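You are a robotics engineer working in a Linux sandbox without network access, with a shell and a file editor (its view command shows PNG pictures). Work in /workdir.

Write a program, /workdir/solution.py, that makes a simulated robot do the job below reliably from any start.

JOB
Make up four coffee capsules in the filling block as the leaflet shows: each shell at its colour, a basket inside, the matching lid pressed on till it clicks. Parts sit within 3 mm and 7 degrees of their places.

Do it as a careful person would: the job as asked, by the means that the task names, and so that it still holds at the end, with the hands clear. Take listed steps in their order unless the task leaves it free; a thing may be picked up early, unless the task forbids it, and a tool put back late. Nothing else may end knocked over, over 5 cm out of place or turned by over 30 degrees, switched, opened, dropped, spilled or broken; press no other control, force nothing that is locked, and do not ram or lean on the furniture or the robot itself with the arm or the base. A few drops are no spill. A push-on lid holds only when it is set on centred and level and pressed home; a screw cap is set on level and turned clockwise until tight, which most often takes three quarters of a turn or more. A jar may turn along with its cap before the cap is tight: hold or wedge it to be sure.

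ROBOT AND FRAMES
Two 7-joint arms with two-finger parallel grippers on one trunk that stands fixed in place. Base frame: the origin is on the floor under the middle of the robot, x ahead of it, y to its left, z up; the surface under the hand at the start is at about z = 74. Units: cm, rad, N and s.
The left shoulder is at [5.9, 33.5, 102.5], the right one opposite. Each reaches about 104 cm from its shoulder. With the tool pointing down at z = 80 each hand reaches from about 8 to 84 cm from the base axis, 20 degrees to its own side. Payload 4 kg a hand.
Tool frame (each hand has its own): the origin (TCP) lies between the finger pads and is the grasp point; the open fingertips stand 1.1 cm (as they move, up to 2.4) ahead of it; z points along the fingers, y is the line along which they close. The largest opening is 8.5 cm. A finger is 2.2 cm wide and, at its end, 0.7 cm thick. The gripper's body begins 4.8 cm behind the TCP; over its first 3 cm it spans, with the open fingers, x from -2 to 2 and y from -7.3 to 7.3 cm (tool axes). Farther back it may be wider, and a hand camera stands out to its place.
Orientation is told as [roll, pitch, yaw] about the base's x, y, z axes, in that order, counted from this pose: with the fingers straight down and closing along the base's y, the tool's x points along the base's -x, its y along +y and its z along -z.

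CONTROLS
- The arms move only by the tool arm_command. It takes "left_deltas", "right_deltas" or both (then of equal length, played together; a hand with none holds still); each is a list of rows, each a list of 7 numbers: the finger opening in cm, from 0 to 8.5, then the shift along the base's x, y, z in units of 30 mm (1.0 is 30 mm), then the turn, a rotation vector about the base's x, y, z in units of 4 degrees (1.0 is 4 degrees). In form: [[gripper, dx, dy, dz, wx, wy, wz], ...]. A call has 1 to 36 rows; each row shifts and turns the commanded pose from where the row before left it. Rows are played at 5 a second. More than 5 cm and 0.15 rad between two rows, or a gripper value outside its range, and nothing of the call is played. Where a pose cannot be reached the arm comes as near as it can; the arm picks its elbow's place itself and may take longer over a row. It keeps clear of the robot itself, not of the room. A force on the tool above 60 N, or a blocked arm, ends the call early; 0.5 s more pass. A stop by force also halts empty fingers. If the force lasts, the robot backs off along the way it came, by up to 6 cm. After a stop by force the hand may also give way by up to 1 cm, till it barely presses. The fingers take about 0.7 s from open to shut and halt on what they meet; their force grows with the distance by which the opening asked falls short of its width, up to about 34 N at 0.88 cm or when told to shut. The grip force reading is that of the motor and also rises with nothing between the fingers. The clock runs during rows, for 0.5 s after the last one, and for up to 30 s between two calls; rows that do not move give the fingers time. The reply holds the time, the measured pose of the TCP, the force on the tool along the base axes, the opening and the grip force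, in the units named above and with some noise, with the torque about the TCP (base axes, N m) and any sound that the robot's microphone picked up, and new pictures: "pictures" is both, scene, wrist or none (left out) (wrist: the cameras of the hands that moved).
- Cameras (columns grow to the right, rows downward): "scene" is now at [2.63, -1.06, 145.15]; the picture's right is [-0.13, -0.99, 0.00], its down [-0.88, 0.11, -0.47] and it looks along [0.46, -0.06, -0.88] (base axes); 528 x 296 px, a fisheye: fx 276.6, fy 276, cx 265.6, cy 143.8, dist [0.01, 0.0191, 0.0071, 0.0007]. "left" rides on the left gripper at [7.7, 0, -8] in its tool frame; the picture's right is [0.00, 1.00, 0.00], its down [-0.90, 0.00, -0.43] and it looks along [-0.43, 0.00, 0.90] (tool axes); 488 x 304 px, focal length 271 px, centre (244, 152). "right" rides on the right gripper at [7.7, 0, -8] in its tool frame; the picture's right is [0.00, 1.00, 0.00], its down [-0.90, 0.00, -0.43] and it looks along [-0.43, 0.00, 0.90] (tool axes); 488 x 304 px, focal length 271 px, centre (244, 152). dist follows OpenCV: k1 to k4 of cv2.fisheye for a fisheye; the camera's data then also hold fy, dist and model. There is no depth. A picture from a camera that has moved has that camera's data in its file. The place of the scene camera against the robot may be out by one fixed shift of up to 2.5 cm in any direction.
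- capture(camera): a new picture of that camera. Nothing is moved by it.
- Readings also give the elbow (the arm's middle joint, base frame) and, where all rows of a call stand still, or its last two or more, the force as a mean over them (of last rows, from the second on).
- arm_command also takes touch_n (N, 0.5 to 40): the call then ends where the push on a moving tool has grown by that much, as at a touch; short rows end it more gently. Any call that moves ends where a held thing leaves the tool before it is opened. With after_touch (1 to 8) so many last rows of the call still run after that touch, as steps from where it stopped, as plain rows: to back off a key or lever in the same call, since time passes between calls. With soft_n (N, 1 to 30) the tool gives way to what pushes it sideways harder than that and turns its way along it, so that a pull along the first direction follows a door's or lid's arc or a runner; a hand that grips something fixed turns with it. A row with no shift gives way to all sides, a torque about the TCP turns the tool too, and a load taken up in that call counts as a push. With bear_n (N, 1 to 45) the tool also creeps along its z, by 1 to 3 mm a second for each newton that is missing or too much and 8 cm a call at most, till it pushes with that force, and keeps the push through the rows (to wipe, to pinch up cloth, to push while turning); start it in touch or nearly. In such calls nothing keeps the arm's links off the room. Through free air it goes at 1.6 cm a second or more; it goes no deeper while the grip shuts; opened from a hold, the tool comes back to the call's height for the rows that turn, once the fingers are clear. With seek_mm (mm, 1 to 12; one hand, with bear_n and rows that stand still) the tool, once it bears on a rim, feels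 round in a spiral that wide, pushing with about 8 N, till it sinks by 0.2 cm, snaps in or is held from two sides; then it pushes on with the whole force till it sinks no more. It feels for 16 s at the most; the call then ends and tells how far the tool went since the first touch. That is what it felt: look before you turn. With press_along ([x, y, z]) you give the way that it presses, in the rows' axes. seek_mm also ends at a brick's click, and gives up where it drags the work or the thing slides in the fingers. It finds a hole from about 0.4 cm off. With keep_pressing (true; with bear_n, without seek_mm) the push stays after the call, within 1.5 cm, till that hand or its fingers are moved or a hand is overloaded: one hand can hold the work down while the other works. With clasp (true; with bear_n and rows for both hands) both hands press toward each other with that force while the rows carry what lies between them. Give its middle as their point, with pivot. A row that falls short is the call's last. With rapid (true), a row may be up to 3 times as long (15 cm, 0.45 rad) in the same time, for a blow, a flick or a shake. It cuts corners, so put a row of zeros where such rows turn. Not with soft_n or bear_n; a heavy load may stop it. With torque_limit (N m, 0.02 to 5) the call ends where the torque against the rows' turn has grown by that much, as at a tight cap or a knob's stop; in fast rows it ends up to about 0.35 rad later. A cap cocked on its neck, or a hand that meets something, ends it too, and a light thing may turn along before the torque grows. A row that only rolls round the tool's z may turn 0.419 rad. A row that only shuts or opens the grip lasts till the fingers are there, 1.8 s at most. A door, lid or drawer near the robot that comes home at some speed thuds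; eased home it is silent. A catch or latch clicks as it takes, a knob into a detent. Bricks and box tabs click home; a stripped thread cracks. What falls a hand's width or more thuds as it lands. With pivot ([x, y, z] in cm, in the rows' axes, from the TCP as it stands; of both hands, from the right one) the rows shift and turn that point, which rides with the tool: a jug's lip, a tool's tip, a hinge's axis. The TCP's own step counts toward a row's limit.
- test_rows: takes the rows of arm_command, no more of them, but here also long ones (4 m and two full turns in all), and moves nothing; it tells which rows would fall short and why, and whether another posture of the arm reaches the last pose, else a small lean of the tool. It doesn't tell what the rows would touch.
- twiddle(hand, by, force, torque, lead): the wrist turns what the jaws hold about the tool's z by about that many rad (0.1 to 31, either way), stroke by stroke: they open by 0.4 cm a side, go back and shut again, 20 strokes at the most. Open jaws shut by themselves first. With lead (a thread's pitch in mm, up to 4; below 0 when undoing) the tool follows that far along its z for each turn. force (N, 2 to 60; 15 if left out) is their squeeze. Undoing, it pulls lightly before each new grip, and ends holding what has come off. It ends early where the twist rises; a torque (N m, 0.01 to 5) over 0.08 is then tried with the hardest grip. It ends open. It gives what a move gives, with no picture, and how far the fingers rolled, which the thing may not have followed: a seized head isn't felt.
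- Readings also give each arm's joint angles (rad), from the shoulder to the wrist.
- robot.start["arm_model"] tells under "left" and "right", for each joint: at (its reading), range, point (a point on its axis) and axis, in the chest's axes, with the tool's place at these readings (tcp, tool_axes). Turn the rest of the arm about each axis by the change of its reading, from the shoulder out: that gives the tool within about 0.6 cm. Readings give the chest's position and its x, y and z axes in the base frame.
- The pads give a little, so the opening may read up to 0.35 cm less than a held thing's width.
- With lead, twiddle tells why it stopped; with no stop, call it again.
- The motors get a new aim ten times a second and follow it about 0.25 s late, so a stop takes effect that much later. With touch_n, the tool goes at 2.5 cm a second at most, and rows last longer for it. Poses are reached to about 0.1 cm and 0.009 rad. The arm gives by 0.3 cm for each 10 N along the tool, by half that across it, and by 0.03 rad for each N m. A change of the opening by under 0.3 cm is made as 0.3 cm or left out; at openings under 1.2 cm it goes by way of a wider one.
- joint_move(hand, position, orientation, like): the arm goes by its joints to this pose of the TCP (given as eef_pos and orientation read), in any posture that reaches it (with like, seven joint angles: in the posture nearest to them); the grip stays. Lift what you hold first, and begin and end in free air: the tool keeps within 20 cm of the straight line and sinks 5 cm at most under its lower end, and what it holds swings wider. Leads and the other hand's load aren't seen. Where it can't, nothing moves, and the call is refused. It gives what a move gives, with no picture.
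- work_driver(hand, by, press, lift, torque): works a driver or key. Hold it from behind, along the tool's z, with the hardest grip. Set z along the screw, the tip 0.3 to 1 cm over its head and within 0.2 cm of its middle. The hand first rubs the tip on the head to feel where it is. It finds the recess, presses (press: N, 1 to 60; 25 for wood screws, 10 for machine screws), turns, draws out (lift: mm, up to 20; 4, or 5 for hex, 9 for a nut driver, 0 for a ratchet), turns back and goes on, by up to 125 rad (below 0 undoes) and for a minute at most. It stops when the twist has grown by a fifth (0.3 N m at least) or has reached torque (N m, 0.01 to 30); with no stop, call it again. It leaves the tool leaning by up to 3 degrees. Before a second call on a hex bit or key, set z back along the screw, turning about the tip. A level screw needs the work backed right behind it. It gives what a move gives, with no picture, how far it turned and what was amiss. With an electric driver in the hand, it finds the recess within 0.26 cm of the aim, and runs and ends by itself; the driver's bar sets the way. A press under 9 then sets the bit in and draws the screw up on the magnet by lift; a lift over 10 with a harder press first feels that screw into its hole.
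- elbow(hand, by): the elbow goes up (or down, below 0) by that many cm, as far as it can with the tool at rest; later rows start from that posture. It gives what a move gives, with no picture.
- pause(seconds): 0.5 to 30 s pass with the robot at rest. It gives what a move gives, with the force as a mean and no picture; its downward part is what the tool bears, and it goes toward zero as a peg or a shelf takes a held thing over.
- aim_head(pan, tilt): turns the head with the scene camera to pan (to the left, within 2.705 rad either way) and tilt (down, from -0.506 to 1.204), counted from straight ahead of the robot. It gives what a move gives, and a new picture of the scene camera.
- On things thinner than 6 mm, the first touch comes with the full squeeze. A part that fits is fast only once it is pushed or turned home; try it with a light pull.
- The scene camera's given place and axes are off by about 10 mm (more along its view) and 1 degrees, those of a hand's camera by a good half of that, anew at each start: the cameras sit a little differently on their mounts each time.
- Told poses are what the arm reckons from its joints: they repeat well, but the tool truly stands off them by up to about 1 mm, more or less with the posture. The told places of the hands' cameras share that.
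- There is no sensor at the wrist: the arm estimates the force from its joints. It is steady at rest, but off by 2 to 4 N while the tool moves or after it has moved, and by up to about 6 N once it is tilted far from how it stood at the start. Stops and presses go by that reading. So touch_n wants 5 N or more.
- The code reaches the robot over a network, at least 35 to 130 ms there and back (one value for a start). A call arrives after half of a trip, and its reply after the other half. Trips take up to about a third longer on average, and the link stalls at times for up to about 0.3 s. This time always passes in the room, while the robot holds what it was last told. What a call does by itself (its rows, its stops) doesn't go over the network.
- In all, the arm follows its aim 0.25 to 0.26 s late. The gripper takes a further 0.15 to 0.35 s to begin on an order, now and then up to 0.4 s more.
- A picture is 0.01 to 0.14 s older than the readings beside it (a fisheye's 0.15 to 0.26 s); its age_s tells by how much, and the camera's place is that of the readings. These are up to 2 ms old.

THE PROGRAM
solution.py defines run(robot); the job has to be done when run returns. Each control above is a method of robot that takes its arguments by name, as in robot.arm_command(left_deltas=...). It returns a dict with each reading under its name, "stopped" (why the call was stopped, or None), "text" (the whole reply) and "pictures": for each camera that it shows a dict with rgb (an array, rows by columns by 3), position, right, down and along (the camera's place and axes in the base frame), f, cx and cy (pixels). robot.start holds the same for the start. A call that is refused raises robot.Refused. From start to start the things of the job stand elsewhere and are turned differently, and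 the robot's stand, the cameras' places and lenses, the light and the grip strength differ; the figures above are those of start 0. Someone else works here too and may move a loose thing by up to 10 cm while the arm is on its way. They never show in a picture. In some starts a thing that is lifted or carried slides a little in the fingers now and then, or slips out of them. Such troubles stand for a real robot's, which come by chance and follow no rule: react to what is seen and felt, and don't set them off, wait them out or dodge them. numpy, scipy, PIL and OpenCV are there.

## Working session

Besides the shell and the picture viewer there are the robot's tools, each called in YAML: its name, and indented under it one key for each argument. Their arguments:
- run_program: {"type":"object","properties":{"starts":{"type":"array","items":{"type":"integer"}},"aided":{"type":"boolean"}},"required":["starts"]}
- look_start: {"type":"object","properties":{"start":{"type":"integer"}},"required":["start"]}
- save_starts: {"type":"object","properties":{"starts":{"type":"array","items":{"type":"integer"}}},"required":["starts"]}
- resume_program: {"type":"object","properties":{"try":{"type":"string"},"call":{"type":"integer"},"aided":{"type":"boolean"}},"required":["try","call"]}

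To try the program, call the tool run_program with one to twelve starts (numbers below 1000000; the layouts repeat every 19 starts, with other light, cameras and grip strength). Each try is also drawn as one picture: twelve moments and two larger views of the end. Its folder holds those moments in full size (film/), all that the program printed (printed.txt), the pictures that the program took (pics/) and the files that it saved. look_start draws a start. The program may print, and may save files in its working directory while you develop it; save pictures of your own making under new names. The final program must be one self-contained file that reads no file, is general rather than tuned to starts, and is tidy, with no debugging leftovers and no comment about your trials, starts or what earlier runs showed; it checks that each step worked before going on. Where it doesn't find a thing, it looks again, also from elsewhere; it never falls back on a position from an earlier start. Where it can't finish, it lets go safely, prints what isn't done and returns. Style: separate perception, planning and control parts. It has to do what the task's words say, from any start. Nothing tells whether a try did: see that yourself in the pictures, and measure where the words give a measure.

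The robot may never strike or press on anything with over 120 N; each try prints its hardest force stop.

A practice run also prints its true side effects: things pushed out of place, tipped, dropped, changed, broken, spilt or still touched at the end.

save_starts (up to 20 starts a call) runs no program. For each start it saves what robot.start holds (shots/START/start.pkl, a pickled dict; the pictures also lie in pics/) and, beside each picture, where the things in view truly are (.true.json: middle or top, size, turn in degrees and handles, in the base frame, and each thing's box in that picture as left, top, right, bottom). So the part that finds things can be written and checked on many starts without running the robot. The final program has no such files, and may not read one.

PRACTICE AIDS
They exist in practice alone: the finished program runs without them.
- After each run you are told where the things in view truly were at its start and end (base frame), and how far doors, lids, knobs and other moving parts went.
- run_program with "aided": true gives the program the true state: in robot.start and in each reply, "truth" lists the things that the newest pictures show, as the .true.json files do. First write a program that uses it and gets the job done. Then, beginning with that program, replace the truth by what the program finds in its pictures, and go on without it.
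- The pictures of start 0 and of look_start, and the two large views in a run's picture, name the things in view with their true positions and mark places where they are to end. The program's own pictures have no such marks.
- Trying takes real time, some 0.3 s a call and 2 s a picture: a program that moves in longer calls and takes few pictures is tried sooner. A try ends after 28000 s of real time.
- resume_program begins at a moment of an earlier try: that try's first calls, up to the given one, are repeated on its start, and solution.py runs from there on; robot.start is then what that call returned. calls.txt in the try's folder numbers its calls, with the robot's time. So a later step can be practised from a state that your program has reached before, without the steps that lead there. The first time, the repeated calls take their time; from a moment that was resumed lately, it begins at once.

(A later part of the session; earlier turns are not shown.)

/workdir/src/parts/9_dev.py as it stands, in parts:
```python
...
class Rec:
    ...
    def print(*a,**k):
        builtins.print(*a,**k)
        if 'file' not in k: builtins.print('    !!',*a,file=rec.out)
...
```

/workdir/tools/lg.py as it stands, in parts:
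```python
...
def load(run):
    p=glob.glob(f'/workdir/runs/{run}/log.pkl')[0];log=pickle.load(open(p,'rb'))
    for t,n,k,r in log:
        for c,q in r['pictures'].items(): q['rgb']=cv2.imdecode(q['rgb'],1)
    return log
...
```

```bash
cd /workdir; cat src/parts/1_perception.py src/parts/9_dev.py
```

```text
# ======================================================================================
# Perception
# ======================================================================================

HUES = {"red": (-30, 10), "brown": (8, 36), "yellow": (34, 72), "green": (80, 180), "blue": (198, 255)}
SATURATIONS = (0.18, 0.32, 0.46, 0.6, 0.75)     # at which patches are cut out
VIVID = 0.42                                    # the least saturation of a part's colour
FAIR_FIT, GOOD_FIT = 0.5, 0.6                   # scores that confirm a part and that find one
FINE_FIT, CLEAN_FIT = 0.75, 0.9                 # scores that tell its tilt and its height


class Camera:
    """A pinhole camera as the robot tells it, corrected by how it sits on its mount."""

    def __init__(self, picture, mount):
        left, _, right = np.linalg.svd(np.column_stack([picture[key] for key in ("right", "down", "along")]))
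        told = left @ right
        self.position = np.asarray(picture["position"]) + told @ mount[:3]
        self.axes = told @ Rotation.from_rotvec(mount[3:]).as_matrix()
        self.focal = picture["f"]
        self.centre = np.array([picture["cx"], picture["cy"]])

    def project(self, points):
        local = (points - self.position) @ self.axes
        return self.centre + self.focal * local[..., :2] / np.maximum(local[..., 2:], 0.5)

    def on_level(self, pixel, z):
        ray = self.axes @ np.append((pixel - self.centre) / self.focal, 1.0)
        return self.position + ray * (z - self.position[2]) / min(ray[2], -0.05)

    def scale(self, point):
        """Pixels for each cm at that place."""
        return self.focal / max((point - self.position) @ self.axes[:, 2], 0.5)


class View(Camera):
    """One picture of a hand's camera, with a mask of where it has a clear sight."""

    def __init__(self, reply, side, mount):
        self.picture = reply["pictures"][side]
        super().__init__(self.picture, mount)
        self.light = cv2.GaussianBlur((self.picture["rgb"].astype(np.float32) / 255) ** 2.2, (0, 0), 0.7)
        rgb = self.light ** (1 / 2.2)
        self.lab = cv2.cvtColor(rgb, cv2.COLOR_RGB2Lab)
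        self.hsv = cv2.cvtColor(rgb, cv2.COLOR_RGB2HSV)
        self.clear = np.zeros(rgb.shape[:2], np.uint8)
        self.clear[3:-3, 3:-3] = 1
        self._hide_fingers(reply, side)

    def _hide_fingers(self, reply, side):
        tcp, axes = np.array(reply[f"{side}_eef_pos"]), tool_axes(reply[f"{side}_orientation"])
        gap = reply[f"{side}_finger_gap"]
        inner, tip = gap / 2 - 0.1, fingertip(gap) + 0.1
        pad = [(inner, tip), (inner + 0.9, tip), (inner + 1.7, tip - 4.0), (inner, tip - 4.0)]
        link = [(inner, tip - 3.4), (inner + 2.6, tip - 3.4), (7.5, -6.0), (1.0, -6.0)]
        for sign, (corners, half) in itertools.product((-1, 1), ((pad, 1.2), (link, 1.9))):
            self.hide(tcp + np.array([(x, sign * y, z) for y, z in corners for x in (-half, half)]) @ axes.T)

    def hide(self, points):
        """Mask what lies behind the hull of these points."""
        hull = cv2.convexHull(np.round(self.project(points)).astype(np.int32))
        cv2.fillConvexPoly(self.clear, hull, 0)

    def sample(self, image, points):
        pixels = self.project(points).astype(np.float32)[None]
        return cv2.remap(image, pixels[..., 0], pixels[..., 1], cv2.INTER_NEAREST)[0]

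    def sees(self, points):
        return self.sample(self.clear, points) > 0

    def blobs(self, colour):
        """Middle and area of each patch of this colour, cut out at several saturations."""
        hued = is_hue(self.hsv[..., 0], colour) & (self.hsv[..., 2] > 0.05)
        return [blob for saturation in SATURATIONS for blob in self._patches(hued & (self.hsv[..., 1] > saturation))]

    def pale_blobs(self):
        """Middle and area of each patch that is warmer in tone than its surroundings."""
        warmth = np.clip(4 * self.lab[..., 2] + 128, 0, 255).astype(np.uint8)
        excess = (warmth.astype(int) - cv2.medianBlur(warmth, 121)) / 4
        return [blob for level in (2.5, 4, 6, 9) for blob in self._patches(excess > level)]

    def _patches(self, mask):
        mask = cv2.morphologyEx(mask.astype(np.uint8) & self.clear, cv2.MORPH_OPEN, np.ones((3, 3), np.uint8))
        for contour in cv2.findContours(mask, cv2.RETR_EXTERNAL, cv2.CHAIN_APPROX_SIMPLE)[0]:
            moments = cv2.moments(cv2.convexHull(contour))
            if moments["m00"] > 8:
                yield np.array([moments["m10"], moments["m01"]]) / moments["m00"], moments["m00"]

    def edges(self, pixels, normals, reach):
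        """How far along each normal the clearest edge within reach lies, and its strength."""
        steps = np.arange(-np.ceil(reach) - 1.5, np.ceil(reach) + 1.6, 0.5)
        grid = (pixels[:, None] + steps[:, None] * normals[:, None]).astype(np.float32)
        light, lab = (cv2.remap(image, grid[..., 0], grid[..., 1], cv2.INTER_LINEAR, borderMode=cv2.BORDER_REPLICATE)
                      for image in (self.light, self.lab))
        slope = np.linalg.norm(light[:, 4:] - light[:, :-4], axis=2)
        peaks = (slope[:, 1:-1] >= slope[:, :-2]) & (slope[:, 1:-1] >= slope[:, 2:])
        strength = peaks * np.linalg.norm((lab[:, 5:-1] - lab[:, 1:-5]) * [0.6, 1.0, 1.0], axis=2)
        steps = steps[3:-3]
        rows, best = np.arange(len(pixels)), (strength / (1 + (steps / reach) ** 2)).argmax(axis=1)
        before, peak, after = (slope[rows, best + step] for step in range(3))
        between = np.clip(0.5 * (before - after) / np.minimum(before - 2 * peak + after, -1e-9), -1, 1)
        return steps[best] + 0.5 * between, strength[rows, best]


def is_hue(hue, colour):
    low, high = HUES[colour]
    return (hue - low) % 360 < high - low


def has_colour(view, points, colour):
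    """Whether most of those of the points that are in sight show this colour."""
    hue, saturation, _ = view.sample(view.hsv, points)[view.sees(points)].T
    return len(hue) > 0 and np.mean(is_hue(hue, colour) & (saturation > VIVID)) > 0.6


def ring(radius, height):
    """Points round an edge that circles the z axis, each with the direction in which it runs."""
    outward = circle(0.0, 1.0)
    return np.stack([radius * outward + height * UP, np.cross(UP, outward)], axis=1)


def flanks(eye, lower, upper):
    """Points, each with its direction, on the two lines along which a cone about z turns out of sight."""
    (r0, z0), (r1, z1) = lower, upper
    cosine = (r0 + (r1 - r0) * (eye[2] - z0) / (z1 - z0)) / max(np.hypot(*eye[:2]), 1e-6)
    angles = np.arctan2(eye[1], eye[0]) + np.arccos(cosine) * np.array([-1, 1]) if abs(cosine) < 1 else []
    ends = [(r0 * direction(angle) + z0 * UP, r1 * direction(angle) + z1 * UP) for angle in angles]
    edges = [(a + share * (b - a), (b - a) / np.linalg.norm(b - a))
             for a, b in ends for share in np.linspace(0.15, 0.85, round(3 * (z1 - z0)))]
    return np.reshape(edges, (-1, 2, 3))


def on_silhouette(eye, kind, points):
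    """Which points of a part (eye and points in its own frame) stand against the background."""
    radii, heights = np.array(kind.outline).T
    rays = (points - eye) / np.linalg.norm(points - eye, axis=1, keepdims=True)
    probes = points[:, None] + rays[:, None] * np.arange(-5, 5, 0.08)[:, None]
    widths = np.interp(probes[..., 2], heights, radii) * (abs(probes[..., 2] - kind.height / 2) < kind.height / 2 - 0.03)
    return np.all(np.hypot(probes[..., 0], probes[..., 1]) > widths - 0.04, axis=1)


def visible_edges(view, part):
    """The edges of a part that a picture can show, counted from its middle, and how many are its mark's."""
    kind, frame = part.kind, part.frame
    eye = (view.position - part.foot) @ frame
    mark = ring(kind.mark, kind.height)
    if eye[2] < kind.height + 0.3 * np.linalg.norm(eye):
        mark = mark[:0]
    elif kind is SHELL:
        mark = mark[mark[:, 0, :2] @ eye[:2] >= 0]
    walls = [(lower, upper) for lower, upper in zip(kind.outline, kind.outline[1:]) if upper[1] - lower[1] > 0.8]
    outline = np.vstack([ring(*corner) for corner in kind.outline] + [flanks(eye, *wall) for wall in walls])
    points, runs = outline[:, 0], outline[:, 1]
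    shown = np.linalg.norm(np.cross(runs, points - eye), axis=1) > 0.3 * np.linalg.norm(eye)
    shown &= np.linalg.norm(points[:, None] - mark[:, 0], axis=2).min(axis=1, initial=np.inf) > 0.3
    shown &= points[:, 2] > (kind.mouth - kind.seat if part.sunk else -1)
    shown[shown] = on_silhouette(eye, kind, points[shown])
    return (np.vstack([mark, outline[shown]]) - [kind.height / 2 * UP, np.zeros(3)]) @ frame.T, len(mark)


def fit_edges(view, place, edges, slack, play, hinge=None):
    """Move a rigid set of edge points about a place till they lie on edges of the picture.

    They may be off by slack sideways, their height is known to within play, and they may turn about hinge.
    Gives the shift, the turn, which points are in clear sight and which of them found their edge.
    """
    hinge = np.zeros(3) if hinge is None else hinge
    scale = view.scale(place)
    tolerance = max(0.85, 0.05 * scale)
    stiffness = np.diag([0.01, 0.01, (4 * tolerance / play) ** 2, 1.0])
    motion = np.zeros(4)
    for reach in np.maximum(np.array([slack, slack, slack / 2, slack / 4, 0.12, 0.12]) * scale, 2.5):
        arms, runs = np.swapaxes(edges @ Rotation.from_rotvec(motion[3] * hinge).as_matrix().T, 0, 1)
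        points = place + motion[:3] + arms
        seen = view.sees(points)
        if seen.sum() < 10:
            return motion[:3], motion[3] * hinge, seen, np.zeros_like(seen)
        pixels = view.project(points)
        along, *flows = ((view.project(points + 0.01 * way) - pixels) / 0.01
                         for way in (runs, *np.eye(3), np.cross(hinge, arms)))
        normals = along[:, ::-1] * [1, -1] / np.linalg.norm(along, axis=1, keepdims=True)
        slopes = np.column_stack([(flow * normals).sum(axis=1) for flow in flows])
        misses, strength = view.edges(pixels, normals, reach)
        usable, step = seen & (strength > 2.0), np.zeros(4)
        for width in np.geomspace(reach, 0.6 * tolerance, 6):
            weighted = slopes.T * usable / (1 + ((misses - slopes @ step) / width) ** 2)
            step = np.linalg.solve(weighted @ slopes + stiffness, weighted @ misses - stiffness @ motion)
        motion += step
    return motion[:3], motion[3] * hinge, seen, usable & (abs(misses - slopes @ step) < tolerance)


def share_matched(seen, matched):
    return matched.sum() / max(seen.sum(), 0.6 * len(seen)) if len(seen) else 1.0


def measure_disc(view, centre, radius, slack):
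    """The centre of a level disc near the given one, and how well it fits (0 to 1)."""
    shift, _, seen, matched = fit_edges(view, centre, ring(radius, 0.0), slack, play=20.0)
    if not 0.75 < view.scale(centre + shift) / view.scale(centre) < 1.25 or seen.mean() < 0.8:
        return centre, 0.0
    return view.on_level(view.project(centre + shift), centre[2]), share_matched(seen, matched)


def fit_part(view, guess, slack=0.6, play=0.1, hinge=None):
    """A part of this shape fitted to the edges near the guess, with its score."""
    edges, marks = visible_edges(view, guess)
    shift, turn, seen, matched = fit_edges(view, guess.middle, edges, slack, play, hinge)
    score = share_matched(seen, matched)
    if guess.kind is LID:
        score = min(score, share_matched(seen[:marks], matched[:marks]) + 0.15)
    return replace(guess.shifted(shift).turned(turn), score=score)


def is_genuine(view, part):
    """Whether the picture shows the part's colour where it should. A lid's top may glare, so its wall counts too."""
    if not part.upright:
        body = circle(part.middle, 0.8)
        if part.kind is BASKET:
            hue, saturation, _ = view.sample(view.hsv, body).T
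            return np.mean(is_hue(hue, part.colour) | (saturation < VIVID)) > 0.6
        return has_colour(view, body, part.colour)
    wall = circle(part.middle, part.kind.radius)
    near_wall = wall[np.argsort(span(wall, view.position))[:14]]
    return has_colour(view, circle(part.top, 1.3), part.colour) or part.kind is LID and has_colour(view, near_wall, part.colour)


def measure_part(view, guess, play=0.1):
    """A part near the guess that rests as the guess does; it has no score unless its colour is right."""
    hinge = UP if guess.lying else None
    part = fit_part(view, guess, play=play, hinge=hinge)
    if guess.lying:
        part = fit_part(view, part, slack=0.3, play=play, hinge=hinge)
    return part if is_genuine(view, part) else replace(part, score=0.0)


def measure_held(view, guess, closing_axis):
    """A part between the fingers, which may have slid there or swung about the line that they close along.

    Glints on a rim can look like either, so each has to fit clearly better than the plainer account.
    """
    part = fit_part(view, guess, play=0.05)
    slid = fit_part(view, fit_part(view, guess, play=0.5), slack=0.2, play=0.5)
    if slid.score > min(part.score + 0.12, CLEAN_FIT):
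        part = slid
    swings = [fit_part(view, guess.turned(angle * closing_axis), play=0.5, hinge=closing_axis) for angle in (-0.2, 0, 0.2)]
    swung = fit_part(view, max(swings, key=lambda each: each.score), slack=0.2, play=0.5, hinge=closing_axis)
    if swung.score > max(slid.score + 0.05, FINE_FIT) and swung.axis @ guess.axis < np.cos(0.05):
        part = swung
    return part


def in_place(view, goal):
    """The part as the picture shows it at its goal, or None if it is not there."""
    part = measure_part(view, goal, play=0.2)
    return part if part.score > FAIR_FIT and span(part.foot, goal.foot) < 0.6 else None


def resting_places(view, pixel, kind, colour, height, block):
    """The ways in which a part could stand if its axis, at this height, shows at this pixel."""
    on_table, on_block, seated = (view.on_level(pixel, TABLE_Z + z + height) - height * UP
                                  for z in (0.0, block.HEIGHT, kind.seat))
    if block.outside(on_table) > 1.0:
        yield Part(kind, colour, on_table)
    if block.outside(on_block) < 0.5:
        yield Part(kind, colour, on_block)
    if any(span(seated, block.pocket(pocket)) < 1.2 for pocket in COLOURS):
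        yield Part(kind, colour, seated, sunk=True)


def guess_upright(view, block):
    """Upright parts that could account for the picture's patches of colour."""
    guesses = []
    for colour in HUES:
        sought = [(BASKET, BASKET.mark, BASKET.height)] if colour == "brown" else \
            [(SHELL, SHELL.radius, 0.75 * SHELL.height), (LID, LID.radius, 0.5 * LID.height)]
        for (pixel, area), (kind, radius, height) in itertools.product(view.blobs(colour), sought):
            for guess in resting_places(view, pixel, kind, colour, height, block):
                size = area / (np.pi * (radius * view.scale(guess.foot + height * UP)) ** 2)
                known = any(other.is_like(guess) and np.linalg.norm(other.foot - guess.foot) < 0.3 for other in guesses)
                if 0.4 < size < 1.9 and not known:
                    guesses.append(guess)
    return guesses


def guess_fallen(view, like, block):
    """Parts like this one, fallen over on the table, that could account for patches of the picture."""
    kind, places = like.kind, []
    for pixel, area in view.pale_blobs() if kind is BASKET else view.blobs(like.colour):
        place = view.on_level(pixel, TABLE_Z + kind.height / 2)
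        size = area / (2 * kind.radius * kind.height * view.scale(place) ** 2)
        in_sight = view.sees(circle(place, 2.5)).mean() > 0.8
        if 0.4 < size < 2.6 and in_sight and block.outside(place) > 1 and all(span(place, each) > 0.5 for each in places):
            places.append(place)
    guesses = []
    for place, tilt in itertools.product(places, kind.fallen_tilts):
        for heading in np.linspace(0, 2 * np.pi, 12 if tilt < 3 else 1, endpoint=False):
            guess = Part(kind, like.colour, place, np.sin(tilt) * direction(heading) + np.cos(tilt) * UP).resting_on(TABLE_Z)
            guesses.append(guess.centred_on(view.on_level(view.project(place), guess.middle[2])))
    return guesses


def find_parts(view, scene, fallen=None):
    """The parts that the picture shows: those that were known, upright ones, and fallen ones like the given part."""
    guesses = [part for part in scene.parts if view.sees(part.top[None])[0]] + guess_upright(view, scene.block)
    guesses += guess_fallen(view, fallen, scene.block) if fallen else []
    parts = []
    for part in sorted((measure_part(view, guess) for guess in guesses), key=lambda part: -part.score - 0.1 * part.upright):
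        pixel, scale = view.project(part.middle), view.scale(part.middle)
        taken = any(span(view.project(other.middle), pixel) < 2 * scale or span(other.middle, part.middle) < 2.5
                    for other in parts)
        if part.score > GOOD_FIT and not taken:
            parts.append(part)
    return parts


def find_dots(view, z):
    """Colour and centre of each disc at this height that looks like one of the block's dots."""
    dots = []
    for colour in COLOURS:
        for pixel, area in view.blobs(colour):
            guess = view.on_level(pixel, z)
            size = area / (np.pi * (Block.DOT_RADIUS * view.scale(guess)) ** 2)
            if 0.25 < size < 2.2 and all(span(guess, other) > 0.6 for hue, other in dots if hue == colour):
                centre, score = measure_disc(view, guess, Block.DOT_RADIUS, 0.3)
                if score > GOOD_FIT:
                    dots.append((colour, centre))
    return dots


def matching_dots(dots, block, within):
    """For each of the block's colours the nearest of these dots, if there is one near where it is expected."""
    ranked = sorted(dots, key=lambda dot: -span(dot[1], block.dot(dot[0])))
    return {colour: centre for colour, centre in ranked if span(centre, block.dot(colour)) < within}


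def find_block(view, colours=None):
    """The block, if the picture shows it: by its dots if their order is known, else by dots and pockets."""
    dots = find_dots(view, TABLE_Z + Block.HEIGHT)
    orders = [colours] if colours else itertools.permutations(COLOURS)
    found = []
    for order, ((one, first), (other, last)) in itertools.product(orders, itertools.permutations(dots, 2)):
        steps = order.index(other) - order.index(one)
        if steps < 2 or abs(span(first, last) / (steps * Block.PITCH) - 1) > 0.1:
            continue
        middle = first + (1.5 - order.index(one)) * (last - first) / steps
        block = Block(middle, np.arctan2(last[1] - first[1], last[0] - first[0]), order)
        if len(matching_dots(dots, block, within=0.8)) >= (3 if colours else 4):
            pockets = sum(measure_disc(view, block.pocket(colour), Block.POCKET_RADIUS, 0.6)[1] for colour in order)
            if colours or pockets > 1.5:
                found.append((pockets, block))
    return max(found, key=lambda entry: entry[0], default=(0.0, None))[1]


def sight_dots(view, block):
    """Colour and pixel of each of the block's dots that the picture shows."""
    dots = matching_dots(find_dots(view, block.middle[2]), block, within=3.0)
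    return [(colour, view.project(centre)) for colour, centre in dots.items()]


def block_offset(view, block):
    """The little by which the picture shows the block off its place; None if it does not show it there."""
    dots = matching_dots(find_dots(view, block.middle[2]), block, within=0.5)
    return np.median([centre - block.dot(colour) for colour, centre in dots.items()], axis=0) if dots else None


def calibrate(sightings, block):
    """How a camera sits on its mount and where the block is, from dots seen from several poses.

    sightings holds (picture, [(colour, pixel), ...]). Gives mount, block and the misfit in pixels.
    """
    def misses(values):
        placed = replace(block, middle=values[6:9], heading=values[9])
        cameras = [(Camera(picture, values[:6]), dots) for picture, dots in sightings]
        return np.ravel([camera.project(placed.dot(colour)) - pixel for camera, dots in cameras for colour, pixel in dots])

    def residuals(values):
        doubts = np.r_[[0.6] * 3, [0.012] * 3, block.doubt, block.doubt, 0.02, block.doubt / 10]
        return np.r_[misses(values) / 0.3, (values - beliefs) / doubts]

    beliefs = np.r_[np.zeros(6), block.middle, block.heading]
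    values = least_squares(residuals, beliefs, loss="soft_l1").x
    placed = replace(block, middle=values[6:9], heading=values[9], doubt=0.1)
    return values[:6], placed, np.percentile(abs(misses(values)), 80)


# ---------------- development tail ----------------
import pickle, sys, time as _time, traceback
class Rec:
    def __init__(s,robot): s.r=robot;s.start=robot.start;s.Refused=robot.Refused;s.log=[];s.job=None;s.out=open('trace.txt','w');s.truth=[];s.keep('start',{},robot.start)
    def keep(s,name,kw,rep):
        f=sys._getframe(2);st=[];what=''
        while f:
            n=f.f_code.co_name
            if n=='complete':what=f.f_locals['colour']+' '+f.f_locals['kind'].name
            if 'self' in f.f_locals and n not in('play','move','run','complete','attempt','f','call'):st.append(n)
            f=f.f_back
        tag=(what+' '+'/'.join(st[::-1][-3:])).strip()
        r=dict(rep);r['pictures']={c:{**p,'rgb':cv2.imencode('.png',p['rgb'])[1]} for c,p in rep.get('pictures',{}).items()}
        if s.job: r['dev']=dict(mounts={k:h.mount for k,h in s.job.hands.items()},block=s.job.block and (s.job.block.middle,s.job.block.heading,s.job.block.colours))
        if rep.get('truth'): s.truth=rep['truth']
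        s.log.append((tag,name,kw,r))
        side='left' if 'left_deltas' in kw or kw.get('hand')=='left' else 'right'
        if name!='start':
            notes=[l[:90] for l in rep['text'].split('\n') if l.startswith('heard') or 'reach' in l]
            print(len(s.log)-1,rep['time'],tag,side[0],rep[side+'_eef_pos'],rep[side+'_orientation'],'F',rep[side+'_contact_force'],'gap',rep[side+'_finger_gap'],rep[side+'_gripper_force'],(rep['stopped'] or '')[:70],notes or '',file=s.out,flush=True)
    def __getattr__(s,name):
        def f(**kw):
            rep=getattr(s.r,name)(**kw);s.keep(name,kw,rep);return rep
        return f
_run,_Job,_measure,_held,_find,_cal,_lower=run,Job,measure_part,measure_held,find_parts,calibrate,Hand.lower
def run(robot):
    global Job,measure_part,measure_held,find_parts,calibrate,print
    rec=Rec(robot);KN={'shell':SHELL,'lid':LID,'basket':BASKET};np.set_printoptions(precision=2,suppress=True,linewidth=200)
    import builtins
    def print(*a,**k):
        builtins.print(*a,**k)
        if 'file' not in k: builtins.print('    !!',*a,file=rec.out)
    def Job(r):
        rec.job=_Job(r)
        if 'HOOK' in globals(): HOOK(rec.job)
        return rec.job
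    def tell(who,guess,p,k):
        t=[t for t in rec.truth if t['name'].endswith(guess.kind.name) and np.linalg.norm(t['centre']-guess.middle)<1.5]
        print('    M',who,guess.kind.name,'score %.2f'%p.score,'moved',p.middle-guess.middle,'tilt %.1f'%np.degrees(p.tilt),*(['err',p.middle-t[0]['centre'],t[0]['tilt']] if t else []),file=rec.out)
        rec.log[-1][3].setdefault('meas',[]).append((who,guess.kind.name,guess.colour,guess.foot,guess.sunk,k,guess.axis));return p
    def measure_part(view,guess,**k):
        p=_measure(view,guess,**k);who=sys._getframe(1).f_code.co_name
        return p if who in('<genexpr>','<listcomp>','find_parts') else tell(who,guess,p,k)
    def measure_held(view,guess,a): return tell('held',guess,_held(view,guess,a),{})
    def show(c,P):
        print('    '+c,[f'{p.colour[:2]}.{p.kind.name[0]} {p.middle.round(1)} {p.score:.2f}'+('' if p.upright else f' t{np.degrees(p.tilt):.0f} h{np.degrees(p.heading):.0f}') for p in P],file=rec.out);return P
    def find_parts(*a): return show('P',_find(*a))
    def lower(self,pose):
        left=_lower(self,pose);print('    L %.2f'%left,self.load and self.load.kind.name,file=rec.out);return left
    Hand.lower=lower
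    def calibrate(s,b):
        m,b,e=_cal(s,b);print('    C',[len(d) for _,d in s],m[:3],m[3:]*100,b.centre,np.degrees(b.heading).round(1),round(e,2),file=rec.out);return m,b,e
    t0=_time.process_time()
    try: _run(rec)
    finally:
        print('calls',len(rec.log),'sim',rec.log[-1][3]['time'],'cpu',round(_time.process_time()-t0));pickle.dump(rec.log,open('log.pkl','wb'));rec.out.close()
```

```bash
cd /workdir; ls runs/019_start22; cat runs/019_start22/printed.txt | head -30; grep -n -B6 -m2 "did not get" runs/019_start22/trace.txt | cut -c1-220
```

```text
calls.txt
film
film.png
log.pkl
pics
printed.txt
solution.py
trace.txt
laid shell 1
lay failed it has moved
lay failed the left hand did not get to [43. 35. 85.]
laid lid 1
truth []
shell of the yellow capsule: the left hand did not get to [34. 32. 86.]
shell of the yellow capsule: the left hand did not get to [34. 32. 86.]
shell of the yellow capsule: the left hand did not get to [34. 32. 86.]
shell of the yellow capsule: the left hand did not get to [34. 32. 86.]
shell of the yellow capsule: the left hand did not get to [34. 32. 86.]
shell of the yellow capsule: the left hand did not get to [34. 32. 86.]
shell of the yellow capsule: the left hand did not get to [34. 32. 86.]
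shell of the yellow capsule: the left hand did not get to [34. 32. 86.]
shell of the yellow capsule: the left hand did not get to [34. 32. 86.]
shell of the yellow capsule: the left hand did not get to [34. 32. 86.]
shell of the yellow capsule: the left hand did not get to [34. 32. 86.]
shell of the yellow capsule: the left hand did not get to [34. 32. 86.]
shell of the yellow capsule: the left hand did not get to [34. 32. 86.]
shell of the yellow capsule: the left hand did not get to [34. 32. 86.]
shell of the yellow capsule: the left hand did not get to [34. 32. 86.]
shell of the yellow capsule: the left hand did not get to [34. 32. 86.]
shell of the yellow capsule: the left hand did not get to [34. 32. 86.]
shell of the yellow capsule: the left hand did not get to [34. 32. 86.]
shell of the yellow capsule: the left hand did not get to [34. 32. 86.]
shell of the yellow capsule: the left hand did not get to [34. 32. 86.]
not done: shell of the yellow capsule, basket of the yellow capsule, lid of the yellow capsule
calls 415 sim 658.3 cpu 35
98-78 140.7 pick/grip/set_opening l [69.87, 25.18, 79.7] [-0.005, -0.55, 0.885] F [0.2, 0.3, -1.0] gap 3.81 18.0  
99-79 142.5 put_down/carry/go l [69.87, 25.22, 87.34] [0.0, -0.543, 0.881] F [0.7, -0.2, -2.7] gap 3.81 17.8  
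100-80 147.6 put_down/carry/go l [42.78, 30.74, 87.24] [0.0, -0.562, 1.463] F [0.5, -0.1, -1.5] gap 3.81 17.4  
101-81 150.6 put_down/go l [43.33, 34.7, 85.77] [0.007, 0.689, 1.469] F [1.5, 0.0, -1.4] gap 3.81 17.4  ['left hand out of reach, approached as far as the arm can: row 12 (row 12: joint 1, 7 at it']
102-82 151.4 put_down/go l [43.38, 34.59, 85.72] [0.004, 0.696, 1.466] F [1.6, 0.5, -1.2] gap 3.81 17.8  ['left hand out of reach, approached as far as the arm can: row 1 (row 1: joint 1, 7 at its ']
103-83 152.3 put_down/go l [43.47, 34.58, 85.81] [0.013, 0.707, 1.471] F [2.0, 0.6, -1.8] gap 3.81 18.1  ['left hand out of reach, approached as far as the arm can: row 1 (row 1: joint 1, 7 at its ']
104:    !! lay failed the left hand did not get to [43. 35. 85.]
--
200-152 278.8 yellow shell choose_part/travel/go l [37.95, 24.04, 109.94] [-0.005, -0.004, 0.007] F [0.8, -0.9, -2.0] gap 8.51 0.1  
201-153 279.6 yellow shell choose_part/look/look l [37.96, 24.02, 109.95] [-0.002, -0.004, 0.007] F [0.7, -1.2, -1.9] gap 8.51 0.0  
202-    P ['re.s [57.6 19.8 77.4] 0.95', 'ye.s [33.2 30.1 76.2] 0.96 t75 h79', 'br.b [68.  15.6 76.2] 0.79', 'br.b [67.3  8.5 76.2] 0.77', 'gr.s [71.4 36.5 75.8] 0.73', 'br.b [43.5 32.5 76.1] 0.76 t72 h90']
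203-154 283.4 yellow shell pick/travel/go l [34.26, 30.66, 89.97] [0.007, 0.679, 1.16] F [0.6, -0.3, -1.3] gap 6.53 0.1  ['left hand out of reach, approached as far as the arm can: row 12 (row 12: joint 1, 7 at it']
204-155 284.2 yellow shell pick/travel/go l [34.23, 30.62, 89.84] [0.007, 0.679, 1.168] F [0.5, -0.2, -0.9] gap 6.53 0.1  ['left hand out of reach, approached as far as the arm can: row 1 (row 1: joint 1, 7 at its ']
205-156 285.0 yellow shell pick/travel/go l [34.33, 30.58, 89.71] [0.016, 0.682, 1.184] F [1.0, 0.1, -1.2] gap 6.53 0.1  ['left hand out of reach, approached as far as the arm can: row 1 (row 1: joint 1, 7 at its ']
206:    !! shell of the yellow capsule: the left hand did not get to [34. 32. 86.]
```

```bash
cd /workdir; cat > /tmp/a.py <<'E'
import pickle,numpy as np
L=pickle.load(open('runs/019_start22/log.pkl','rb'))
for i in (77,79,80,81,153,154,155,157,158,159,160,161):
    t,n,kw,r=L[i]
    print(i,t,r['left_eef_pos'],r['left_orientation'],r['left_joint angles'],r['left_elbow'],[l[:250] for l in r['text'].split('\n') if 'reach' in l])
m=L[0][3]['arm_model']['left']
print(m)
E
python3 /tmp/a.py; sed -n 60,130p runs/019_start22/trace.txt | cut -c1-200
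```

```text
77 pick/still_there/look [69.87, 25.2, 79.69] [-0.005, -0.55, 0.885] [-2.332, -1.178, -2.093, 1.351, -0.63, 0.754, 2.353] [31.9, 3.7, 118.09] []
79 put_down/carry/go [69.87, 25.22, 87.34] [0.0, -0.543, 0.881] [-2.325, -1.07, -2.035, 1.299, -0.56, 0.894, 2.361] [30.4, 4.89, 122.18] []
80 put_down/carry/go [42.78, 30.74, 87.24] [0.0, -0.562, 1.463] [-1.892, -1.011, -1.731, 1.96, -0.55, 0.93, 2.0] [16.09, -1.59, 124.31] []
81 put_down/go [43.33, 34.7, 85.77] [0.007, 0.689, 1.469] [-3.061, -0.93, -2.11, 1.813, -1.019, 1.684, 3.054] [39.9, 28.8, 127.2] ['left hand out of reach, approached as far as the arm can: row 12 (row 12: joint 1, 7 at its end (1 is at the shoulder); short by 0.4 cm and 0.087 rad)']
153 yellow shell choose_part/look/look [37.96, 24.02, 109.95] [-0.002, -0.004, 0.007] [-2.321, -0.072, -2.473, 1.627, -0.047, 1.457, 2.988] [7.11, 29.4, 144.4] []
154 yellow shell pick/travel/go [34.26, 30.66, 89.97] [0.007, 0.679, 1.16] [-3.072, -0.62, -2.379, 1.974, -0.668, 1.464, 3.056] [30.6, 29.6, 136.49] ['left hand out of reach, approached as far as the arm can: row 12 (row 12: joint 1, 7 at its end (1 is at the shoulder); short by 0.6 cm and 0.035 rad)']
155 yellow shell pick/travel/go [34.23, 30.62, 89.84] [0.007, 0.679, 1.168] [-3.074, -0.62, -2.377, 1.979, -0.674, 1.459, 3.058] [30.61, 29.68, 136.5] ['left hand out of reach, approached as far as the arm can: row 1 (row 1: joint 1, 7 at its end (1 is at the shoulder); short by 1.3 cm and 0.07 rad)']
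157 yellow shell pick/travel/go [34.31, 30.58, 89.71] [0.016, 0.684, 1.192] [-3.063, -0.634, -2.356, 1.981, -0.688, 1.471, 3.058] [31.08, 29.4, 136.1] ['left hand out of reach, approached as far as the arm can: row 1 (row 1: joint 1, 7 at its end (1 is at the shoulder); short by 2.0 cm and 0.105 rad)']
158 yellow shell pick/travel/go [34.31, 30.59, 89.59] [0.016, 0.684, 1.201] [-3.065, -0.635, -2.354, 1.986, -0.693, 1.468, 3.058] [31.08, 29.4, 136.1] ['left hand out of reach, approached as far as the arm can: row 1 (row 1: joint 1, 7 at its end (1 is at the shoulder); short by 2.0 cm and 0.105 rad)']
159 yellow shell pick/travel/go [34.3, 30.56, 89.52] [0.016, 0.684, 1.201] [-3.065, -0.637, -2.354, 1.986, -0.695, 1.466, 3.06] [31.21, 29.48, 135.99] ['left hand out of reach, approached as far as the arm can: row 1 (row 1: joint 1, 7 at its end (1 is at the shoulder); short by 1.9 cm and 0.105 rad)']
160 yellow shell pick/travel/go [34.31, 30.58, 89.51] [0.026, 0.688, 1.215] [-3.068, -0.641, -2.353, 1.984, -0.696, 1.471, 3.053] [31.3, 29.51, 135.88] ['left hand out of reach, approached as far as the arm can: row 1 (row 1: joint 1, 7 at its end (1 is at the shoulder); short by 1.9 cm and 0.105 rad)']
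161 yellow shell pick/travel/go [34.31, 30.49, 89.39] [0.026, 0.69, 1.223] [-3.068, -0.642, -2.353, 1.99, -0.702, 1.468, 3.051] [31.42, 29.5, 135.89] ['left hand out of reach, approached as far as the arm can: row 1 (row 1: joint 1, 7 at its end (1 is at the shoulder); short by 1.9 cm and 0.105 rad)']
{'at': [-0.49218, 0.5976, -1.22348, 1.45892, 0.56077, 1.47114, 2.41274], 'range': [[-3.05433, 3.05433], [-2.19911, 2.19911], [-3.05433, 3.05433], [0.03491, 2.53073], [-3.05433, 3.05433], [-2.04204, 2.04204], [-3.05433, 3.05433]], 'point': [[6.0, 33.0, -12.84], [5.75, 33.47, 0.0], [15.88, 39.63, 17.39], [25.97, 44.8, 35.12], [41.13, 30.58, 33.41], [49.0, 23.56, 32.38], [49.01, 23.53, 15.63]], 'axis': [[0.0, 0.0, -1.0], [-0.4726, 0.8813, 0.0], [0.4959, 0.2659, 0.8267], [0.5242, 0.6673, -0.5291], [0.7434, -0.6617, -0.0981], [0.6649, 0.7469, 0.0002], [0.0013, -0.0008, -1.0]], 'slides': [False, False, False, False, False, False, False], 'tcp': [49.03, 23.52, 1.43], 'tool_axes': [[-1.0, -0.0016, -0.0013], [-0.0016, 1.0, -0.0009], [0.0013, -0.0008, -1.0]]}
    M still_there shell score 0.87 moved [-0.02 -0.03 -0.02] tilt 0.0 err [ 0.   -0.02 -0.01] 0
53 97.1 pick/lower/lower l [40.86, 19.22, 78.19] [0.007, -0.55, 0.328] F [0.7, -0.3, -1.3] gap 6.53 0.0  
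    L 0.05 None
54 97.9 pick/still_there/look l [40.86, 19.23, 78.19] [0.005, -0.552, 0.328] F [0.7, -0.2, -1.3] gap 6.53 0.2  
    M still_there shell score 0.88 moved [ 0.07  0.04 -0.01] tilt 0.0 err [ 0.07  0.02 -0.02] 0
55 99.8 pick/grip/set_opening l [40.86, 19.22, 78.2] [0.005, -0.552, 0.33] F [0.7, -0.2, -1.0] gap 4.88 8.0  
56 101.7 put_down/carry/go l [40.87, 19.29, 85.71] [-0.005, -0.55, 0.335] F [0.6, 0.3, -2.2] gap 4.88 7.3  
57 104.3 put_down/carry/go l [32.75, 28.92, 85.69] [0.007, -0.553, 1.37] F [0.9, 1.3, -1.4] gap 4.88 7.7  
58 107.2 put_down/go l [33.3, 31.89, 85.02] [-0.009, 0.733, 1.367] F [0.3, -0.6, -2.1] gap 4.88 7.2  
59 110.5 put_down/lower/lower l [33.25, 31.91, 81.25] [0.009, 0.73, 1.377] F [0.9, -0.4, -1.9] gap 4.88 7.2  
60 113.5 put_down/lower/lower l [33.33, 31.99, 77.86] [0.009, 0.73, 1.377] F [-0.9, 0.2, 1.3] gap 4.88 7.9  
    L 0.12 shell
61 115.1 put_down/release/set_opening l [33.37, 31.89, 77.77] [0.009, 0.73, 1.379] F [-0.9, -0.4, -1.0] gap 6.11 0.0  
62 116.3 travel/rise/go l [33.27, 31.93, 85.97] [-0.007, 0.731, 1.368] F [0.3, -0.2, -1.9] gap 6.16 0.0  
63 119.6 travel/go l [29.15, 30.48, 100.02] [-0.002, 0.002, 0.176] F [1.0, 0.2, -2.3] gap 8.51 0.1  
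64 120.5 look/look l [29.14, 30.48, 100.01] [-0.002, 0.004, 0.176] F [1.1, 0.3, -2.1] gap 8.51 0.1  
    P ['bl.s [60.1 41.9 75.8] 0.94', 're.s [59.7 32.5 75.8] 0.89', 'ye.s [33.2 30.1 76.2] 0.85 t75 h79']
    !! laid shell 1
65 123.8 pick/travel/go l [33.32, 31.16, 86.02] [0.007, -0.009, 1.375] F [1.3, -0.8, -1.2] gap 6.53 0.0  
66 124.6 pick/look/look l [33.32, 31.14, 86.06] [0.003, -0.007, 1.372] F [1.4, -0.9, -1.3] gap 6.53 0.0  
    P ['ye.s [33.  30.1 76.2] 0.74 t75 h78']
67 125.7 pick/go l [33.21, 31.14, 85.98] [0.0, 0.0, 1.362] F [1.7, -1.0, -1.6] gap 6.53 0.1  
68 126.7 pick/go l [33.23, 31.19, 82.01] [0.005, 0.0, 1.372] F [0.9, -0.3, -1.2] gap 6.53 0.1  
69 127.5 pick/still_there/look l [33.26, 31.19, 82.06] [0.002, 0.0, 1.372] F [0.7, -0.3, -1.3] gap 6.53 0.0  
    M still_there shell score 0.37 moved [ 0.02 -0.02 -0.  ] tilt 75.1 err [ 0.06  0.02 -0.01] 77
    !! lay failed it has moved
70 128.9 travel/rise/go l [33.25, 31.22, 86.09] [-0.003, 0.003, 1.37] F [0.6, -0.9, -1.8] gap 6.53 0.2  
71 132.3 pick/travel/go l [69.8, 25.16, 85.89] [0.005, -0.548, 0.885] F [0.5, 0.5, -2.0] gap 5.25 0.1  
72 133.1 pick/look/look l [69.81, 25.18, 85.89] [0.004, -0.548, 0.886] F [0.5, 0.5, -2.1] gap 5.25 0.0  
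    P ['gr.s [71.2 36.6 75.8] 0.79', 'br.b [70.5 26.2 76.2] 0.79']
73 134.4 pick/go l [69.81, 25.31, 86.0] [0.004, -0.548, 0.886] F [0.1, -0.2, -2.1] gap 5.25 0.1  
74 135.6 pick/go l [69.74, 25.25, 81.41] [-0.002, -0.555, 0.89] F [0.7, -0.1, -1.3] gap 5.25 0.1  
75 136.4 pick/still_there/look l [69.74, 25.25, 81.41] [-0.002, -0.555, 0.89] F [0.7, -0.1, -1.3] gap 5.25 0.0  
    M still_there basket score 0.81 moved [-0.01  0.01 -0.02] tilt 0.0 err [ 0.02 -0.04 -0.07] 0
76 138.2 pick/lower/lower l [69.86, 25.21, 79.65] [-0.005, -0.55, 0.885] F [0.3, 0.1, -1.2] gap 5.25 0.0  
    L -0.04 None
77 139.1 pick/still_there/look l [69.87, 25.2, 79.69] [-0.005, -0.55, 0.885] F [0.3, 0.1, -1.1] gap 5.25 0.2  
    M still_there basket score 0.60 moved [ 0.07  0.09 -0.04] tilt 0.0 err [ 0.09  0.06 -0.11] 0
78 140.7 pick/grip/set_opening l [69.87, 25.18, 79.7] [-0.005, -0.55, 0.885] F [0.2, 0.3, -1.0] gap 3.81 18.0  
79 142.5 put_down/carry/go l [69.87, 25.22, 87.34] [0.0, -0.543, 0.881] F [0.7, -0.2, -2.7] gap 3.81 17.8  
80 147.6 put_down/carry/go l [42.78, 30.74, 87.24] [0.0, -0.562, 1.463] F [0.5, -0.1, -1.5] gap 3.81 17.4  
81 150.6 put_down/go l [43.33, 34.7, 85.77] [0.007, 0.689, 1.469] F [1.5, 0.0, -1.4] gap 3.81 17.4  ['left hand out of reach, approached as far as the arm can: row 12 (row 12: joint 1, 7 at it']
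82 151.4 put_down/go l [43.38, 34.59, 85.72] [0.004, 0.696, 1.466] F [1.6, 0.5, -1.2] gap 3.81 17.8  ['left hand out of reach, approached as far as the arm can: row 1 (row 1: joint 1, 7 at its ']
83 152.3 put_down/go l [43.47, 34.58, 85.81] [0.013, 0.707, 1.471] F [2.0, 0.6, -1.8] gap 3.81 18.1  ['left hand out of reach, approached as far as the arm can: row 1 (row 1: joint 1, 7 at its ']
    !! lay failed the left hand did not get to [43. 35. 85.]
84 153.9 put_down/carry/go l [43.45, 34.59, 85.95] [0.002, 0.705, 1.464] F [1.2, 0.5, -1.8] gap 3.81 18.0  
85 155.1 put_down/carry/go l [43.22, 34.92, 85.99] [0.003, 0.703, 1.518] F [2.1, 0.2, -2.2] gap 3.81 18.3  
86 156.7 set_aside/put_down/go l [43.37, 34.87, 86.09] [0.003, 0.703, 1.516] F [2.0, 0.0, -2.6] gap 3.81 17.4  
87 158.6 put_down/lower/lower l [43.43, 34.74, 84.72] [0.008, 0.696, 1.52] F [1.3, 0.5, -2.0] gap 3.81 17.6  ['left hand out of reach, approached as far as the arm can: row 6 (row 6: joint 1, 7 at its
88 160.4 put_down/lower/lower l [43.58, 34.55, 83.37] [0.023, 0.686, 1.534] F [0.2, -0.5, -1.3] gap 3.81 17.5  ['left hand out of reach, approached as far as the arm can: row 6 (row 6: joint 1, 7 at i
    L 5.10 basket
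89 162.0 put_down/release/set_opening l [43.58, 34.57, 83.38] [0.023, 0.686, 1.534] F [0.2, -0.5, -1.1] gap 4.93 0.1  
90 163.2 travel/rise/go l [43.57, 34.57, 86.01] [-0.002, 0.687, 1.518] F [2.0, 0.3, -2.4] gap 4.93 0.1  
91 165.6 park/travel/go l [36.06, 47.95, 99.99] [-0.002, 0.002, 0.751] F [1.4, -0.3, -2.3] gap 8.51 0.2  
92 169.7 pick/travel/go r [47.82, -14.73, 86.17] [-0.003, -0.546, -0.096] F [-0.3, -1.3, 0.7] gap 6.53 0.1  
93 171.3 pick/look/look r [47.79, -14.65, 86.16] [-0.003, -0.546, -0.096] F [-0.1, -2.0, 0.6] gap 6.53 0.1  
    P ['bl.l [ 69.2 -12.9  75. ] 1.00', 're.l [ 58.8 -22.2  75. ] 1.00', 'ye.l [ 54.4 -32.6  75. ] 0.98', 'gr.l [ 48.9 -14.7  75. ] 0.89', 'br.b [68.2 -2.1 76.2] 0.62']
94 172.5 pick/go r [47.83, -14.61, 85.92] [-0.002, -0.553, -0.082] F [0.3, -1.9, 1.9] gap 6.53 0.1  
95 173.7 pick/go r [47.75, -14.59, 78.93] [-0.002, -0.553, -0.082] F [0.6, -2.4, 2.9] gap 6.53 0.1  
96 174.5 pick/still_there/look r [47.74, -14.55, 78.91] [-0.002, -0.553, -0.082] F [1.4, -2.5, 2.1] gap 6.53 0.1  
    M still_there lid score 0.97 moved [ 0.04  0.01 -0.02] tilt 0.0 err [ 0.1  -0.08 -0.02] 0
97 176.8 pick/lower/lower r [47.84, -14.55, 76.65] [-0.002, -0.553, -0.091] F [-0.2, -2.6, 3.2] gap 6.53 0.1  
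    L 0.03 None
98 177.6 pick/still_there/look r [47.83, -14.57, 76.66] [0.0, -0.553, -0.091] F [-0.2, -2.7, 3.2] gap 6.53 0.0  
    M still_there lid score 0.98 moved [ 0.01  0.   -0.01] tilt 0.0 err [ 0.11 -0.08 -0.03] 0
99 179.4 pick/grip/set_opening r [47.84, -14.57, 76.66] [-0.002, -0.553, -0.091] F [-0.2, -2.6, 3.2] gap 5.04 37.8  
100 181.2 put_down/carry/go r [47.8, -14.59, 84.21] [0.0, -0.553, -0.091] F [-0.2, -2.3, -0.7] gap 5.04 37.9  
101 183.9 put_down/carry/go r [36.55, -19.09, 84.18] [0.005, -0.548, -1.094] F [1.4, -0.7, 1.7] gap 5.04 37.9  
102 187.1 put_down/go r [37.85, -21.52, 83.56] [0.01, 1.014, -1.08] F [0.9, -1.5, -2.2] gap 5.04 37.9  
103 191.9 put_down/lower/lower r [37.91, -21.51, 77.51] [-0.009, 1.007, -1.096] F [0.4, -0.9, 1.4] gap 5.04 37.8  
    L 0.07 lid
```

```bash
cd /workdir; cat > /tmp/a.py <<'E'
import pickle,numpy as np,glob
np.set_printoptions(precision=2,suppress=True,linewidth=200)
for d in sorted(glob.glob('runs/01[6-9]_*')):
    try: L=pickle.load(open(d+'/log.pkl','rb'))
    except Exception as e: continue
    for s in('left','right'):
        Q=np.array([r[s+'_joint angles'] for t,n,k,r in L[3:]])
        neg=np.where(Q[:,1]<0)[0]
        print(d[5:],s[0],Q.min(0),Q.max(0),len(neg),(neg[0]+3,L[neg[0]+3][0],L[neg[0]+3][3][s+'_eef_pos']) if len(neg) else '')
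E
python3 /tmp/a.py
```

```text
016_start6 l [-1.33  0.19 -1.27  0.5   0.18  0.49 -0.19] [ 0.54  1.28 -0.24  2.25  0.95  1.7   2.67] 0 
016_start6 r [-1.51  0.25 -1.72  0.48  0.24  0.94 -0.19] [ 0.64  1.25 -0.51  1.87  1.06  1.8   2.6 ] 0 
017_start0 l [-1.2   0.14 -1.22  0.62  0.12  0.52 -0.22] [ 0.53  1.23 -0.28  2.23  0.99  1.69  2.73] 0 
017_start0 r [-1.33  0.17 -1.18  0.65  0.15  0.51 -0.24] [ 0.54  1.22 -0.29  2.18  1.02  1.7   2.69] 0 
017_start22 l [-1.24  0.14 -1.22  0.57  0.13  0.65 -0.22] [ 0.4   1.18 -0.25  2.04  0.98  1.69  2.71] 0 
017_start22 r [-1.45  0.24 -1.46  0.4   0.23  0.76 -0.25] [ 0.74  1.3  -0.38  1.89  1.06  1.73  2.6 ] 0 
017_start27 l [-1.24  0.15 -1.2   0.6   0.14  0.69 -0.22] [ 0.55  1.21 -0.3   2.04  0.98  1.71  2.7 ] 0 
017_start27 r [-1.33  0.15 -1.14  0.47  0.14  0.45 -0.23] [ 0.48  1.27 -0.29  2.22  1.02  1.68  2.7 ] 0 
017_start30 l [-1.11  0.13 -1.22  0.81  0.11  0.47 -0.22] [ 0.56  1.15 -0.26  2.32  1.01  1.67  2.73] 0 
017_start30 r [-1.32 -0.23 -1.14  0.61 -0.11  0.34 -0.25] [ 0.68  1.22 -0.05  2.41  1.05  1.68  3.06] 4 (np.int64(297), 'green lid choose_part/travel/go', [27.94, -39.99, 110.06])
017_start34 l [-1.44  0.21 -1.48  0.47  0.2   0.75 -0.22] [ 0.57  1.3  -0.38  2.03  0.97  1.72  2.63] 0 
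017_start34 r [-1.34  0.19 -1.24  0.53  0.16  0.64 -0.22] [ 0.39  1.26 -0.28  2.03  0.98  1.74  2.69] 0 
017_start47 l [-0.98 -0.22 -1.31  0.42 -0.1   0.5  -0.06] [0.76 1.24 0.01 2.06 0.68 1.8  3.07] 4 (np.int64(12), 'locate_block/travel/go', [27.95, 40.06, 110.03])
017_start47 r [-1.33  0.13 -1.1   0.36  0.04  0.61 -0.21] [ 0.48  1.26 -0.07  1.89  1.    1.75  2.81] 0 
018_start0 l [-1.38  0.14 -1.48  0.46  0.11  0.36 -0.22] [ 0.81  1.29 -0.18  2.42  1.52  1.72  2.72] 0 
018_start0 r [-1.48  0.16 -1.98  0.71  0.13  0.45 -0.24] [ 0.87  1.71 -0.19  2.22  2.01  1.76  2.69] 0 
018_start22 l [-1.44  0.1  -1.4   0.5   0.04  0.61 -0.23] [0.83 1.37 0.15 2.43 1.88 1.71 2.77] 0 
018_start22 r [-1.71  0.21 -2.19  0.48  0.2   0.7  -0.24] [ 0.67  1.68 -0.29  2.26  1.98  1.92  2.63] 0 
019_start0 l [-1.21  0.   -1.53  0.47 -0.67  0.34 -0.23] [1.   1.24 0.6  2.42 1.52 1.69 2.91] 0 
019_start0 r [-1.42  0.17 -1.99  0.7   0.15  0.45 -0.24] [ 0.95  1.74 -0.18  2.22  2.02  1.81  2.68] 0 
019_start22 l [-3.08 -1.18 -2.74  0.61 -1.09  0.56 -0.21] [ 0.64  1.   -0.16  2.42  1.87  1.72  3.07] 350 (np.int64(65), 'pick/travel/go', [33.32, 31.16, 86.02])
019_start22 r [-1.51  0.24 -1.83  0.42  0.23  0.75 -0.25] [ 0.72  1.5  -0.38  2.25  1.96  1.73  2.6 ] 0 
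```

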